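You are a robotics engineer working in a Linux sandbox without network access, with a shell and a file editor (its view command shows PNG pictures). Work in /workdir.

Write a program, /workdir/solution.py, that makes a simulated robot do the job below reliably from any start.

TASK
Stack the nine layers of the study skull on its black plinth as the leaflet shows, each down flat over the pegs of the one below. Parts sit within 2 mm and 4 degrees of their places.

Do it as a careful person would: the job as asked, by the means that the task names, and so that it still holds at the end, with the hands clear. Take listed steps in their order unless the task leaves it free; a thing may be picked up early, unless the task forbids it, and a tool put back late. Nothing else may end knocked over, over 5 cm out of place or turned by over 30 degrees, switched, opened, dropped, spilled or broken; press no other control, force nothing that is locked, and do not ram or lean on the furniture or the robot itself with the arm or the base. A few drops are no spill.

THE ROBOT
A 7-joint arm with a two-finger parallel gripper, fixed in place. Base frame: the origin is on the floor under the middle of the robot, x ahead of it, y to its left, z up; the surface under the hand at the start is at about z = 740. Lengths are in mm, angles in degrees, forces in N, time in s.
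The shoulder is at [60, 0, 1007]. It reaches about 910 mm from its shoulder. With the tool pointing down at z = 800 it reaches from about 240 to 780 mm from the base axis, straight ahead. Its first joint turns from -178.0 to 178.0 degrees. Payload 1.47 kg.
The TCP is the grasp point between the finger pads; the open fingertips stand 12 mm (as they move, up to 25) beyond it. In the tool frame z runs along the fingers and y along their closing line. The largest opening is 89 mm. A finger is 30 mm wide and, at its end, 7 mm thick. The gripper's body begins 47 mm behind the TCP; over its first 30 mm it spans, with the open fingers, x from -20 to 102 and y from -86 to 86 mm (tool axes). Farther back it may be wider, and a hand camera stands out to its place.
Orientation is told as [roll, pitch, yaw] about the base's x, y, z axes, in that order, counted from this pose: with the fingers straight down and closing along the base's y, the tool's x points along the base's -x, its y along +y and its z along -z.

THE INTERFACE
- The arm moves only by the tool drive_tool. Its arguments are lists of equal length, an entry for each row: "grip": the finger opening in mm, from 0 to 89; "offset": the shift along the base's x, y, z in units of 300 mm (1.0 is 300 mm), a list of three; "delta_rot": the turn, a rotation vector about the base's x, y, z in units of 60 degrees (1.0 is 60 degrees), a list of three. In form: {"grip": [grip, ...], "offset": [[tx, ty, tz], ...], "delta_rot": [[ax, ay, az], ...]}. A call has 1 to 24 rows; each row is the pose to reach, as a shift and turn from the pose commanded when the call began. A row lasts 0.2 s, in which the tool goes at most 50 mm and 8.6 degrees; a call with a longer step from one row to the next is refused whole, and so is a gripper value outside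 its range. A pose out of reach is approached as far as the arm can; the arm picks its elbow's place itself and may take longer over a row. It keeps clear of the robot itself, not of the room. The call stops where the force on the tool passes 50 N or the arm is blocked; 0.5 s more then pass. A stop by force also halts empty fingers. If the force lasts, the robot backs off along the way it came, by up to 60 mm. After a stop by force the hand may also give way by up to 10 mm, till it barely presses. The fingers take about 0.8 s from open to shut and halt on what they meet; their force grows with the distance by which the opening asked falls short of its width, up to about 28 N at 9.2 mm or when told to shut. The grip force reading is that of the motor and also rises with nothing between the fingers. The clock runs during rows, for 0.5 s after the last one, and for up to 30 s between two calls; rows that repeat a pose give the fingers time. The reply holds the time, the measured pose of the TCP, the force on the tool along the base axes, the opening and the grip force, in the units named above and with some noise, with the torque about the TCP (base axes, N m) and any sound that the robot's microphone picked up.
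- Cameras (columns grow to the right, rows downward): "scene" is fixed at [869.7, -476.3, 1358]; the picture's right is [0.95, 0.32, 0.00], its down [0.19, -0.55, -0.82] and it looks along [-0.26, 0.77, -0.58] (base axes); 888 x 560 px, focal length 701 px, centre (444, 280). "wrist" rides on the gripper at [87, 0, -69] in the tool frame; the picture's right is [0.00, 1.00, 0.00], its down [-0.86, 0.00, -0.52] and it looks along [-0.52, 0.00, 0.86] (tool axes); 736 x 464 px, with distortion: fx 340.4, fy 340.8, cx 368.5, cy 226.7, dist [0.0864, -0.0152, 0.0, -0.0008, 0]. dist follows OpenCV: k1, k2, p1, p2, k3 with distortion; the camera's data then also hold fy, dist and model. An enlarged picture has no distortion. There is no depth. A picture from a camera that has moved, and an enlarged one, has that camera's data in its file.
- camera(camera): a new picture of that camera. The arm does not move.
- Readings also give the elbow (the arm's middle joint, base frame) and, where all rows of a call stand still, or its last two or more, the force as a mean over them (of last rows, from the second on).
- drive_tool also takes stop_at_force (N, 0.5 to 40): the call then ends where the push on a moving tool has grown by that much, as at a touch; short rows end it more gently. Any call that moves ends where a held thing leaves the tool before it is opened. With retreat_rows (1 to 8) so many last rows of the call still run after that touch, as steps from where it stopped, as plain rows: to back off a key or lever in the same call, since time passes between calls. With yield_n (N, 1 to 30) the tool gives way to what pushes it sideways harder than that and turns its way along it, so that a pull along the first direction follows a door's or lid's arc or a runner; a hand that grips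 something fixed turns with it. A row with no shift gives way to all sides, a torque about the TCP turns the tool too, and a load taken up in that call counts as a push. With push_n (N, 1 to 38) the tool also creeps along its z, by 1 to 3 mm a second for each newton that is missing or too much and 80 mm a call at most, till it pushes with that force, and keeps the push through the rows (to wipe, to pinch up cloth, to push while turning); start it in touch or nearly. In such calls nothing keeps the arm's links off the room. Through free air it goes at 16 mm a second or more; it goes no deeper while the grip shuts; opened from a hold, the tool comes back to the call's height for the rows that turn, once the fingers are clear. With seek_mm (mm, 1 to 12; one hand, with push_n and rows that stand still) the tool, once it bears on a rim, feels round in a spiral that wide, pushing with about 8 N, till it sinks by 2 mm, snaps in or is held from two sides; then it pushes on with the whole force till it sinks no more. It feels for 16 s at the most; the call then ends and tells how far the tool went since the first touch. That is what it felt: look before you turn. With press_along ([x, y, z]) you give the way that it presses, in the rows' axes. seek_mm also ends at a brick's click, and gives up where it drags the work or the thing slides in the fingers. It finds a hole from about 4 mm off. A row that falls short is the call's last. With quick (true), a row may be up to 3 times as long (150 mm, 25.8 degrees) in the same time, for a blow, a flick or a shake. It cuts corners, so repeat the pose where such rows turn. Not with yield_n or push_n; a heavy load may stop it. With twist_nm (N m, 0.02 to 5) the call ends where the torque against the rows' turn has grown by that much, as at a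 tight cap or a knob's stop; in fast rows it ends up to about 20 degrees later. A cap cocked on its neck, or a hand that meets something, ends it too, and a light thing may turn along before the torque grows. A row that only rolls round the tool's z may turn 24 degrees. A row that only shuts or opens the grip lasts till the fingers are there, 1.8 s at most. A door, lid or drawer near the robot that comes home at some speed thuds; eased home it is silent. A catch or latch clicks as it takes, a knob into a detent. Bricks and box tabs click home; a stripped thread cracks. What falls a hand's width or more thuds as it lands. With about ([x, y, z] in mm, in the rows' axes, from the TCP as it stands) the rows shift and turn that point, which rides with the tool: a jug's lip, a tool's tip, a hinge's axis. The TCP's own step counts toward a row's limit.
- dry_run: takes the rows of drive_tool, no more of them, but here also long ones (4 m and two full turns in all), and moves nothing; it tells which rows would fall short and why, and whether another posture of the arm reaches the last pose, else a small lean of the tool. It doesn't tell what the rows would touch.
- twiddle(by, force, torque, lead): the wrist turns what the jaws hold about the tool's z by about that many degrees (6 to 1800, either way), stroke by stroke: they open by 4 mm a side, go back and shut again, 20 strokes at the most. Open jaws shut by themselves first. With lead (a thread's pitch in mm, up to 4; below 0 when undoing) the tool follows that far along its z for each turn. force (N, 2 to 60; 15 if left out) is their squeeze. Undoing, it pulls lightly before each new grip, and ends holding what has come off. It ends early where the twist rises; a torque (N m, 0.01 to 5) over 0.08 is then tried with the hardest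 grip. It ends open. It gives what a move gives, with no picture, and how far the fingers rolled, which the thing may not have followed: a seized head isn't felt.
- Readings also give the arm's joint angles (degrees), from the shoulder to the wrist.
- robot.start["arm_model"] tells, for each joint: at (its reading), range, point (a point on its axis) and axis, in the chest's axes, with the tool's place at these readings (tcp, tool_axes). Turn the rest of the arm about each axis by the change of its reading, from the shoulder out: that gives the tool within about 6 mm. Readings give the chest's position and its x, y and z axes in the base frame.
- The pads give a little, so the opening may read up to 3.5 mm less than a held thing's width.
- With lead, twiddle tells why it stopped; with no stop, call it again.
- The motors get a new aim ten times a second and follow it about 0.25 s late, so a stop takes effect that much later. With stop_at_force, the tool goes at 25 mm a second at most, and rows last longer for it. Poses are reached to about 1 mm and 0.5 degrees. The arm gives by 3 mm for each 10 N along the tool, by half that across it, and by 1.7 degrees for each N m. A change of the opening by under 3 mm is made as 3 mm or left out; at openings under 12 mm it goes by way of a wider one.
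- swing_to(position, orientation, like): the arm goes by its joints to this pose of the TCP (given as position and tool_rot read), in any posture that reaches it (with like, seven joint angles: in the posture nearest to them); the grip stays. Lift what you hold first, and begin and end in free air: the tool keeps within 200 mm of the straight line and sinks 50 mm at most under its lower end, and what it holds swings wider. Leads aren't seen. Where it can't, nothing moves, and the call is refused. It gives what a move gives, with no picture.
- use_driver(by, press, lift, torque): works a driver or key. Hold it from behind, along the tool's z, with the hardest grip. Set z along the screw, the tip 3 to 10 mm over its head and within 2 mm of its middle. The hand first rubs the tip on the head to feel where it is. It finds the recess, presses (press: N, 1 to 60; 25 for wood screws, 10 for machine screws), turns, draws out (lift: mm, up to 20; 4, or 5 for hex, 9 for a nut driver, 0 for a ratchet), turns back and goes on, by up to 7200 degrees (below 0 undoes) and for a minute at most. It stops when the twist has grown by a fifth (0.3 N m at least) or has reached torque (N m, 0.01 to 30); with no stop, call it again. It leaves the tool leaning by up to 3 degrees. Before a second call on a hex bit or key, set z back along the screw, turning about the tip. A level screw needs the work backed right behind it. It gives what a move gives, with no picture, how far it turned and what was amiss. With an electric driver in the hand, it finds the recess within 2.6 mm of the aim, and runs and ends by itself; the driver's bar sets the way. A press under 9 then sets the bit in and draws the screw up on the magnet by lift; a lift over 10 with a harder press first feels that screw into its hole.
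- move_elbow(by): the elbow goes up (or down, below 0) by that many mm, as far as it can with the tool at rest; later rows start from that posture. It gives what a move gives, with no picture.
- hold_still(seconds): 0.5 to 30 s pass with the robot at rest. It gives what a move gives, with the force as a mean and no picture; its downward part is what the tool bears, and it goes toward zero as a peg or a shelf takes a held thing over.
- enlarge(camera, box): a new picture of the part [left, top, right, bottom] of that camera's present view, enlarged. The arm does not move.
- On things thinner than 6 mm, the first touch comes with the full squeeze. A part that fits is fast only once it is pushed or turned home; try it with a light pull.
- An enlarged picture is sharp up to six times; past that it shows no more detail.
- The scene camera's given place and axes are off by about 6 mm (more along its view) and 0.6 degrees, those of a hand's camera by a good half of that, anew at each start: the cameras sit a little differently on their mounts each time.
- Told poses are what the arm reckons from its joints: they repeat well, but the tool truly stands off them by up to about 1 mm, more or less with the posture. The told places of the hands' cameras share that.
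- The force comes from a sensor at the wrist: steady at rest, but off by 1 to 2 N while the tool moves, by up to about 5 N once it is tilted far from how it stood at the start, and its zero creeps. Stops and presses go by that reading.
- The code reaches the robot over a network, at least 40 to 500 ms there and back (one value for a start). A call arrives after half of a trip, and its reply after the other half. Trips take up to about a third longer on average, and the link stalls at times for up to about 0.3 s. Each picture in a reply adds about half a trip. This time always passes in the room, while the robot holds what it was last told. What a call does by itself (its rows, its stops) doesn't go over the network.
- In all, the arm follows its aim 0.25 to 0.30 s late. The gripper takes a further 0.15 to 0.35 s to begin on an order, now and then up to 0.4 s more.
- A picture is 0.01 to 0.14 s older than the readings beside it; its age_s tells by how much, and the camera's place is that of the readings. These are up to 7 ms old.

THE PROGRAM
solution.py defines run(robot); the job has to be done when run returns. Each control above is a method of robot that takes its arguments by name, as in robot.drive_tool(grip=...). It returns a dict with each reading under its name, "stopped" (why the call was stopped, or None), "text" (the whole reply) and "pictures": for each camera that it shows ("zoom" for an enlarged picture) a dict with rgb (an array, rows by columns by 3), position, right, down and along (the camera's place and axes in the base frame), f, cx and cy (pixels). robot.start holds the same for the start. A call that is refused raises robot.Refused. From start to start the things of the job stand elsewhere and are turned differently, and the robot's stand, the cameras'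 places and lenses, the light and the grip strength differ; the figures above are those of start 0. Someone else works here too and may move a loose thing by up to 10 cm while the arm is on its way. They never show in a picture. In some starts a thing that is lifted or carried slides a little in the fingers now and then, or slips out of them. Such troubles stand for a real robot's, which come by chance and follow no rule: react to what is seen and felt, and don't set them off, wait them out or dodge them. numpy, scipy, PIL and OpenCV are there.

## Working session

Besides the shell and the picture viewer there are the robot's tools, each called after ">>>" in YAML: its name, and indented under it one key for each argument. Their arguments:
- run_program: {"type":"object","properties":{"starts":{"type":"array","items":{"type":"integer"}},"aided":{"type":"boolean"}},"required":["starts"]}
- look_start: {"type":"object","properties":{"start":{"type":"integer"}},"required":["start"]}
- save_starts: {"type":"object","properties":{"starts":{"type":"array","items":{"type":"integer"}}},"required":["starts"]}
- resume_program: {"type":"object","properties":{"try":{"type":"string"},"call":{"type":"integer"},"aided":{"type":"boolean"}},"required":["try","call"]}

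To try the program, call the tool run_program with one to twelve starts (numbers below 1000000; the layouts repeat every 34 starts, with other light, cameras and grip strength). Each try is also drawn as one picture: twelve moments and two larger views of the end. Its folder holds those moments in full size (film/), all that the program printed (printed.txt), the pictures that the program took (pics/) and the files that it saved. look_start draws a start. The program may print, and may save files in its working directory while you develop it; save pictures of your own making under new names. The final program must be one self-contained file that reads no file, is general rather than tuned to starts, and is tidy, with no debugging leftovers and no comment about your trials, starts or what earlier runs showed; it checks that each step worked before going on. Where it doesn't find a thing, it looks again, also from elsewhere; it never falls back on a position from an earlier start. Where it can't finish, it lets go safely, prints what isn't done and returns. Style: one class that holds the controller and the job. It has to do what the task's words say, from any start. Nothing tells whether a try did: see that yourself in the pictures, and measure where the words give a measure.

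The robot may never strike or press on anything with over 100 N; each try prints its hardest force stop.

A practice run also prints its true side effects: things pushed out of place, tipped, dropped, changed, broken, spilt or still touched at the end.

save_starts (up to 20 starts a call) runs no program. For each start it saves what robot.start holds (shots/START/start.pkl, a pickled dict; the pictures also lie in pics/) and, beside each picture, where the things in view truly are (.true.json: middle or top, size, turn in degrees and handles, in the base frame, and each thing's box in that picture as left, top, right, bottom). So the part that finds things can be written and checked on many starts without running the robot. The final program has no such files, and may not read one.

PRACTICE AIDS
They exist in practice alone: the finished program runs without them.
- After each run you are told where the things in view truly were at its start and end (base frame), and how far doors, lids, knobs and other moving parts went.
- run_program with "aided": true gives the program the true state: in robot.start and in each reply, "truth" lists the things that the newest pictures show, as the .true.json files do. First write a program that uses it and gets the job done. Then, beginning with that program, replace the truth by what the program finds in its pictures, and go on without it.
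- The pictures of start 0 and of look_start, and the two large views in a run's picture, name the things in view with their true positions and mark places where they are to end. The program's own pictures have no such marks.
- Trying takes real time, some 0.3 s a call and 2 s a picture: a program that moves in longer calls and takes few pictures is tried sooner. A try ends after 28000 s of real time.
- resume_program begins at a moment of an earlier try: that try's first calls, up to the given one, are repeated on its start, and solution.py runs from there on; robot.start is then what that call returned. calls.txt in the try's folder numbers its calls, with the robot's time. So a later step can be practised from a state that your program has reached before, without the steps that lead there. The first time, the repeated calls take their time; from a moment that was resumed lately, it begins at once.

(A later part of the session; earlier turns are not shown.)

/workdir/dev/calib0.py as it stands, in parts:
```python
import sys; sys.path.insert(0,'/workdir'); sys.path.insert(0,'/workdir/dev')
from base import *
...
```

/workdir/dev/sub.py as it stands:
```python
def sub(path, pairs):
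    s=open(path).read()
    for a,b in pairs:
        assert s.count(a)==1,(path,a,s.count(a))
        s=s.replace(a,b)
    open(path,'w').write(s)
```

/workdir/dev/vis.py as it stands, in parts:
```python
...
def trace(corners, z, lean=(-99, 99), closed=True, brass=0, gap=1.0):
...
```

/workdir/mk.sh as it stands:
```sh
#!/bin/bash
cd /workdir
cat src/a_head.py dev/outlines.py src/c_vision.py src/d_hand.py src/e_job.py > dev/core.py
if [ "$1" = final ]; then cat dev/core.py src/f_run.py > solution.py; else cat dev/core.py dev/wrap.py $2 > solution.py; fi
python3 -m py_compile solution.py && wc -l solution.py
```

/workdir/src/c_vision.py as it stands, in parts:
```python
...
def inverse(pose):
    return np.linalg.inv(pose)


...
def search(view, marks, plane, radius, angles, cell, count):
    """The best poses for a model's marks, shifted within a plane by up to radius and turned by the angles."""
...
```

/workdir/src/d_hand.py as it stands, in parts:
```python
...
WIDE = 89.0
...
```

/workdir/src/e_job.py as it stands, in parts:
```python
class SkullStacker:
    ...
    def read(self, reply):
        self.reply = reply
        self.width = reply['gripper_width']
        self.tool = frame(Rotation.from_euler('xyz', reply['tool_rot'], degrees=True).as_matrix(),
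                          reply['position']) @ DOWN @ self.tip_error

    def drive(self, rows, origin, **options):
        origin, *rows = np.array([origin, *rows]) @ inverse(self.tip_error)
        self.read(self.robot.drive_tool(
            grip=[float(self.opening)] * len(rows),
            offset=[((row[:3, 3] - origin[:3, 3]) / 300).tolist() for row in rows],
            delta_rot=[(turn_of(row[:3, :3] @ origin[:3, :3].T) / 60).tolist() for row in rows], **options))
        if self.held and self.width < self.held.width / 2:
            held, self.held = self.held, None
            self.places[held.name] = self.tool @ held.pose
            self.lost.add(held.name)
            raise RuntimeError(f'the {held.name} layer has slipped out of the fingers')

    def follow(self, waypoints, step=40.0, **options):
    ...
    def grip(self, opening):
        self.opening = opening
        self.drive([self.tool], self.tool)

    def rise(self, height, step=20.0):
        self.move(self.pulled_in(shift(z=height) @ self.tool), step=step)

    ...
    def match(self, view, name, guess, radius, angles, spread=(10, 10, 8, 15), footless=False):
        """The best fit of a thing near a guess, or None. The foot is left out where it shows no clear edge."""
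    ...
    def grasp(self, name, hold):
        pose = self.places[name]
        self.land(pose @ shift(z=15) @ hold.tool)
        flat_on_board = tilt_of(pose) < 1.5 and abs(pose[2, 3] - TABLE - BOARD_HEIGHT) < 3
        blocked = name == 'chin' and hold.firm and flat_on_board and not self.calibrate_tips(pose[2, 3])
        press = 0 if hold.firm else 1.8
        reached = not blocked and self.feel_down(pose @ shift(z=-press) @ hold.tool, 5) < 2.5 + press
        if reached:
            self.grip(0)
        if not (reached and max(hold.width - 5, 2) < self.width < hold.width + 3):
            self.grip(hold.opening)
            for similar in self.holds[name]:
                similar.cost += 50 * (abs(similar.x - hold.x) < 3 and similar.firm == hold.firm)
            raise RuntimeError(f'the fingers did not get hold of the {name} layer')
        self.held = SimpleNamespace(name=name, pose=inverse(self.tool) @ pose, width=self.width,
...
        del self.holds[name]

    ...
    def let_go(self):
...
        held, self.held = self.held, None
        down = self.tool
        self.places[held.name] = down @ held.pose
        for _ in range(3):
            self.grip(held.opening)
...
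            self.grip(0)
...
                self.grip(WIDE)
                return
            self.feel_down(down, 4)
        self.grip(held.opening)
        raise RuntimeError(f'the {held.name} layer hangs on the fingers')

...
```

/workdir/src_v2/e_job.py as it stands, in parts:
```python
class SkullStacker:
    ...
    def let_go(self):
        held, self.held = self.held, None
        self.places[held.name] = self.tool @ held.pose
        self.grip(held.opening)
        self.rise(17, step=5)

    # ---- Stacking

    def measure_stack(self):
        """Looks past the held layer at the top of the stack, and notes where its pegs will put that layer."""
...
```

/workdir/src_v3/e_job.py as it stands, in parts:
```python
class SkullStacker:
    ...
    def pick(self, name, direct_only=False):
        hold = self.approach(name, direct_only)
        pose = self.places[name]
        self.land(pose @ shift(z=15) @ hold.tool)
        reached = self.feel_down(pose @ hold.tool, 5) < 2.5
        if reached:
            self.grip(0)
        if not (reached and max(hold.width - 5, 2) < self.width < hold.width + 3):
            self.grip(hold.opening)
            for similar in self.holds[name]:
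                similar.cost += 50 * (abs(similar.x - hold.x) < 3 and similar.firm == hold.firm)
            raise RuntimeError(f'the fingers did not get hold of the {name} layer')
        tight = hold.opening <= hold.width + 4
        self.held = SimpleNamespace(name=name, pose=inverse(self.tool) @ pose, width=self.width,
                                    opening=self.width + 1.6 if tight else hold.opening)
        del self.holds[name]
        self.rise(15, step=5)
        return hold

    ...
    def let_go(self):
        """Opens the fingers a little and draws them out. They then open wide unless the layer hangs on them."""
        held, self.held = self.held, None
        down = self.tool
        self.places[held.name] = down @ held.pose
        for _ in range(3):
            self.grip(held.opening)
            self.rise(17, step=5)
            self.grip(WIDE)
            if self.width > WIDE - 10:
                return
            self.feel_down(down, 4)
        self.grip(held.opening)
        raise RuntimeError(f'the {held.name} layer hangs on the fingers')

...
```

>>> run_program:
  starts: [17,31]
  aided: true

```text
start 17: the program ran to its end; ended at 2256 s after 1047 calls; force stops 0; side effects: none; picture: runs/026_start17/film.png
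truly, at the start (base frame, mm): skull plinth middle [436.0, 242.0, 751.0], turned 56.0 degrees; chin layer middle [541.0, 94.0, 757.0], turned -44.0 degrees; lower teeth layer middle [389.0, 497.0, 757.0], turned -39.0 degrees; upper teeth layer middle [771.0, 152.0, 757.0], turned -55.0 degrees; cheek layer middle [663.0, 221.0, 757.0], turned -44.0 degrees; eye layer middle [279.0, 362.0, 757.0], turned -39.0 degrees; brow layer middle [627.0, -31.0, 757.0], turned 126.0 degrees; forehead layer middle [340.0, 643.0, 757.0], turned -32.0 degrees; dome layer middle [166.0, 409.0, 756.0], turned -39.0 degrees; crown layer middle [181.0, 551.0, 759.0], turned 119.0 degrees; layer board middle [644.0, 116.0, 744.0], turned -44.0 degrees
truly, at the end (base frame, mm): chin layer middle [541.0, 96.0, 757.0], turned -44.0 degrees; lower teeth layer middle [387.0, 510.0, 757.0], turned -31.0 degrees; upper teeth layer middle [771.0, 152.0, 757.0], turned -55.0 degrees; cheek layer middle [663.0, 221.0, 757.0], turned -44.0 degrees; eye layer middle [279.0, 362.0, 757.0], turned -39.0 degrees; brow layer middle [627.0, -31.0, 757.0], turned 126.0 degrees; forehead layer middle [340.0, 643.0, 757.0], turned -32.0 degrees; dome layer middle [154.0, 417.0, 756.0], turned -53.0 degrees; crown layer middle [181.0, 552.0, 759.0], turned 119.0 degrees; skull board middle [289.0, 468.0, 744.0], turned -39.0 degrees; skull leaflet middle [717.0, 527.0, 873.0], turned -51.0 degrees; yellow t-shirt middle [140.0, 754.0, 775.0], its own corners (two of the hem, then the upper outer ends) [[80.0, 778.0, 741.0], [149.0, 776.0, 741.0], [205.0, 672.0, 742.0], [129.0, 708.0, 741.0]], the middle of its top edge [136.0, 728.0, 817.0], 17% lying open
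tips 0.16
('dome', 0, '+1.6') 14.9>16.5(0.1)>16.5 | 14.9>16.8(0.1)>16.8 | 14.9>14.9(3.2)>14.9 HUNG | 14.9>15.8(0.0)>15.8 | 14.9>15.2(3.5)>15.2 HUNG | 14.9>14.9(6.7)>14.9 HUNG | 14.9>14.9(3.9)>14.9 HUNG
('dome', 0, 18) 14.9>15.5(0.0)>18.5 | 14.9>17.5(0.0)>17.5 | 14.9>18.2(0.1)>18.2 | 14.9>18.2(0.1)>18.2 | 14.9>18.2(0.1)>18.2 | 14.9>18.2(0.0)>18.2 | 14.9>18.2(0.0)>18.2
('dome', 0, 20) 14.9>20.5(0.1)>20.5 | 14.9>20.1(0.1)>20.1 | 14.9>19.5(0.0)>20.1 | 14.9>20.1(0.2)>20.1 | 14.9>20.1(0.0)>20.1 | 14.9>20.5(0.0)>20.5 | 14.9>20.1(0.1)>20.1
('dome', 16, 18) 13.9>18.5(0.1)>18.5 | 13.9>18.5(0.1)>18.5 | 13.9>18.5(0.0)>18.5 | 13.9>18.5(0.2)>18.5 | 13.9>18.5(0.1)>18.5 | 13.9>18.5(0.1)>18.5 | 13.9>18.5(0.0)>18.5
('dome', 16, 20) 13.9>20.5(0.1)>20.5 | 13.9>20.5(0.1)>20.5 | 13.9>20.5(0.0)>20.5 | 13.9>20.5(0.1)>20.5 | 13.9>20.5(0.1)>20.5 | 13.9>20.5(0.0)>20.5 | 13.9>20.5(0.0)>20.5
('dome', 24, 20) 13.9>20.5(0.1)>20.5 | 13.9>20.5(0.1)>20.5 | 13.9>20.5(0.0)>20.5 | 13.9>20.5(0.0)>20.5 | 13.9>20.5(0.1)>20.5 | 13.9>20.5(0.0)>20.5 | 13.9>20.5(0.1)>20.5
('dome', 24, 22) 13.9>22.4(0.1)>22.4 | 13.9>22.4(0.1)>22.4 | 13.9>22.4(0.1)>22.4 | 13.9>22.4(0.1)>22.4 | 13.9>22.4(0.1)>22.4 | 13.9>22.4(0.1)>22.4 | 13.9>22.4(0.1)>22.4
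('lower teeth', 0, '+1.6') 14.9>16.8(0.0)>16.8 | 15.2>16.5(0.0)>16.5 | 15.2>17.2(0.1)>17.2 | 15.2>17.2(0.1)>17.2 | 15.2>16.8(0.2)>16.8 | 15.2>17.2(0.0)>17.2 | 15.2>14.9(2.4)>18.2
('lower teeth', 0, 18) 15.2>18.5(0.0)>18.5 | 15.2>18.2(0.1)>18.2 | 15.5>17.5(0.0)>17.5 | 15.2>18.5(0.0)>18.5 | 15.5>17.5(0.0)>17.5 | 15.2>17.5(0.0)>17.5 | 14.9>18.5(0.0)>18.5
('lower teeth', 0, 20) 15.2>20.5(0.1)>20.5 | 15.2>19.5(0.1)>19.5 | 15.2>20.5(0.0)>20.5 | 15.2>19.5(0.1)>19.5 | 15.2>20.5(0.1)>20.5 | 15.2>20.5(0.1)>20.5 | 15.2>20.1(0.1)>20.1
('lower teeth', 16, 18) 14.5>17.5(0.1)>17.5 | 14.5>17.5(0.0)>17.5 | 14.5>17.5(0.0)>17.5 | 14.5>17.5(0.2)>17.5 | 14.5>17.5(0.1)>17.5 | 14.5>17.5(0.0)>17.5 | 14.5>17.5(0.0)>17.5
('lower teeth', 16, 20) 14.5>19.5(0.1)>19.5 | 14.5>19.5(0.0)>19.5 | 14.5>19.5(0.0)>19.5 | 14.5>19.5(0.0)>19.5 | 14.5>19.5(0.0)>19.5 | 14.5>19.5(0.1)>19.5 | 14.5>19.5(0.2)>19.5
('lower teeth', 24, 20) 14.5>19.5(0.1)>19.5 | 14.5>19.5(0.0)>19.5 | 14.5>19.5(0.0)>19.5 | 14.5>19.5(0.1)>19.5 | 14.5>19.5(0.1)>19.5 | 14.5>19.5(0.0)>19.5 | 14.5>19.5(0.1)>19.5
('lower teeth', 24, 22) 14.5>21.4(0.0)>21.4 | 14.5>21.4(0.0)>21.4 | 14.5>21.4(0.1)>21.4 | 14.5>21.4(0.1)>21.4 | 14.5>21.4(0.0)>21.4 | 14.5>21.4(0.0)>21.4 | 14.5>21.4(0.1)>21.4
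real 2066 calls 1047 clock 2255.6 offsets []

start 31: the program ran to its end; ended at 1800 s after 1035 calls; force stops 0; side effects: none; picture: runs/026_start31/film.png
truly, at the start (base frame, mm): skull plinth middle [487.0, -296.0, 751.0], turned 90.0 degrees; chin layer middle [431.0, -489.0, 757.0], turned -86.0 degrees; lower teeth layer middle [557.0, -132.0, 757.0], turned 136.0 degrees; upper teeth layer middle [611.0, -595.0, 757.0], turned -86.0 degrees; cheek layer middle [607.0, -477.0, 757.0], turned -86.0 degrees; eye layer middle [385.0, -131.0, 757.0], turned 32.0 degrees; brow layer middle [435.0, -606.0, 757.0], turned -86.0 degrees; forehead layer middle [671.0, 35.0, 755.0], turned -18.0 degrees; dome layer middle [347.0, 14.0, 756.0], turned 106.0 degrees; crown layer middle [483.0, 79.0, 760.0], turned 110.0 degrees
truly, at the end (base frame, mm): skull plinth middle [487.0, -296.0, 751.0], turned 90.0 degrees; chin layer middle [432.0, -488.0, 757.0], turned -86.0 degrees; lower teeth layer middle [561.0, -170.0, 757.0], turned 147.0 degrees; upper teeth layer middle [611.0, -595.0, 757.0], turned -86.0 degrees; cheek layer middle [607.0, -477.0, 757.0], turned -86.0 degrees; eye layer middle [385.0, -132.0, 757.0], turned 32.0 degrees; brow layer middle [435.0, -606.0, 757.0], turned -86.0 degrees; dome layer middle [341.0, -17.0, 756.0], turned 97.0 degrees; crown layer middle [483.0, 79.0, 760.0], turned 110.0 degrees; skull board middle [474.0, -51.0, 744.0], turned -96.0 degrees; skull leaflet middle [840.0, -298.0, 873.0], turned -87.0 degrees; layer board middle [523.0, -542.0, 744.0], turned -86.0 degrees
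tips 1.1
('dome', 0, '+1.6') 15.1>17.1(0.0)>17.1 | 14.8>15.1(1.1)>14.8 HUNG | 15.1>15.7(0.1)>15.7 | 14.8>15.1(0.0)>15.1 | 15.1>15.7(1.0)>15.7 | 14.8>16.5(0.0)>16.5 | 14.8>14.8(1.3)>14.8 HUNG
('dome', 0, 18) 14.8>18.0(0.1)>18.0 | 15.1>18.0(0.0)>18.0 | 14.8>18.0(0.1)>18.0 | 15.1>18.0(0.1)>18.0 | 15.1>18.0(0.0)>18.0 | 14.8>18.0(0.1)>18.0 | 14.8>18.0(0.1)>18.0
('dome', 0, 20) 14.8>20.0(0.0)>20.0 | 15.1>20.0(0.1)>20.0 | 14.8>20.0(0.0)>20.0 | 15.1>20.0(0.0)>20.0 | 14.8>20.0(0.1)>20.0 | 15.1>20.0(0.0)>20.0 | 15.1>20.0(0.2)>20.0
('dome', 16, 18) 13.9>17.7(0.1)>17.7 | 13.9>17.7(0.1)>17.7 | 13.9>17.1(0.1)>17.1 | 13.9>17.1(0.1)>17.1 | 13.9>17.1(0.0)>17.7 | 13.9>17.7(0.1)>17.7 | 13.9>17.7(0.2)>17.7
('dome', 16, 20) 13.9>20.3(0.2)>20.3 | 13.9>20.3(0.0)>20.3 | 13.9>20.3(0.0)>20.3 | 13.9>20.3(0.1)>20.3 | 13.9>20.3(0.0)>20.3 | 13.9>20.3(0.1)>20.3 | 13.9>20.3(0.2)>20.3
('dome', 24, 20) 13.9>20.3(0.0)>20.3 | 14.5>20.3(0.0)>20.3 | 13.9>20.3(0.0)>20.3 | 13.9>20.3(0.0)>20.3 | 13.9>20.3(0.1)>20.3 | 13.9>20.3(0.1)>20.3 | 13.9>20.3(0.0)>20.3
('dome', 24, 22) 13.9>21.2(0.1)>21.5 | 13.9>21.2(0.0)>21.5 | 13.9>22.3(0.1)>22.3 | 13.9>21.5(0.1)>21.5 | 13.9>21.5(0.0)>21.2 | 13.9>21.5(0.0)>21.5 | 13.9>21.2(0.1)>21.5
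('lower teeth', 0, '+1.6') 15.7>15.1(1.8)>18.0 | 15.1>15.1(0.3)>18.0 | 15.7>15.7(0.3)>15.7 | 15.1>15.1(2.0)>15.1 HUNG | 15.7>15.7(0.3)>15.7 | 15.1>18.0(0.1)>18.0 | 15.7>15.9(0.0)>15.9
('lower teeth', 0, 18) 15.1>17.7(0.1)>17.7 | 15.7>17.7(0.0)>17.7 | 15.7>17.7(0.0)>17.7 | 15.7>15.9(0.0)>15.9 | 15.7>18.0(0.1)>18.0 | 15.1>17.7(0.0)>17.7 | 15.1>17.7(0.1)>17.7
('lower teeth', 0, 20) 15.7>19.7(0.1)>20.0 | 15.1>19.7(0.1)>19.7 | 15.1>20.3(0.2)>20.3 | 15.1>20.0(0.0)>20.0 | 15.1>20.0(0.1)>20.0 | 15.7>20.0(0.1)>20.0 | 15.7>19.7(0.1)>20.0
('lower teeth', 16, 18) 14.5>18.0(0.1)>18.0 | 14.5>18.0(0.0)>18.0 | 14.5>18.0(0.0)>18.0 | 14.5>18.0(0.0)>18.0 | 14.8>18.0(0.0)>18.0 | 14.5>18.0(0.0)>18.0 | 14.8>18.0(0.0)>18.0
('lower teeth', 16, 20) 14.5>20.0(0.0)>20.0 | 14.5>20.0(0.1)>20.0 | 14.5>20.0(0.2)>20.0 | 14.5>20.0(0.1)>20.0 | 14.8>20.0(0.2)>20.0 | 14.5>20.0(0.1)>20.0 | 14.5>20.0(0.2)>20.0
('lower teeth', 24, 20) 14.5>20.0(0.1)>20.0 | 14.5>20.0(0.0)>20.0 | 14.5>20.0(0.0)>20.0 | 14.5>20.0(0.1)>20.0 | 14.5>20.0(0.1)>20.0 | 14.5>20.0(0.0)>20.0 | 14.5>20.0(0.0)>20.0
('lower teeth', 24, 22) 14.5>22.0(0.1)>22.0 | 14.5>22.0(0.1)>22.0 | 14.5>22.0(0.0)>22.0 | 14.5>22.0(0.1)>22.0 | 14.5>22.0(0.0)>22.0 | 14.5>22.0(0.1)>22.0 | 14.5>22.0(0.0)>22.0
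real 1707 calls 1035 clock 1799.7 offsets []
```

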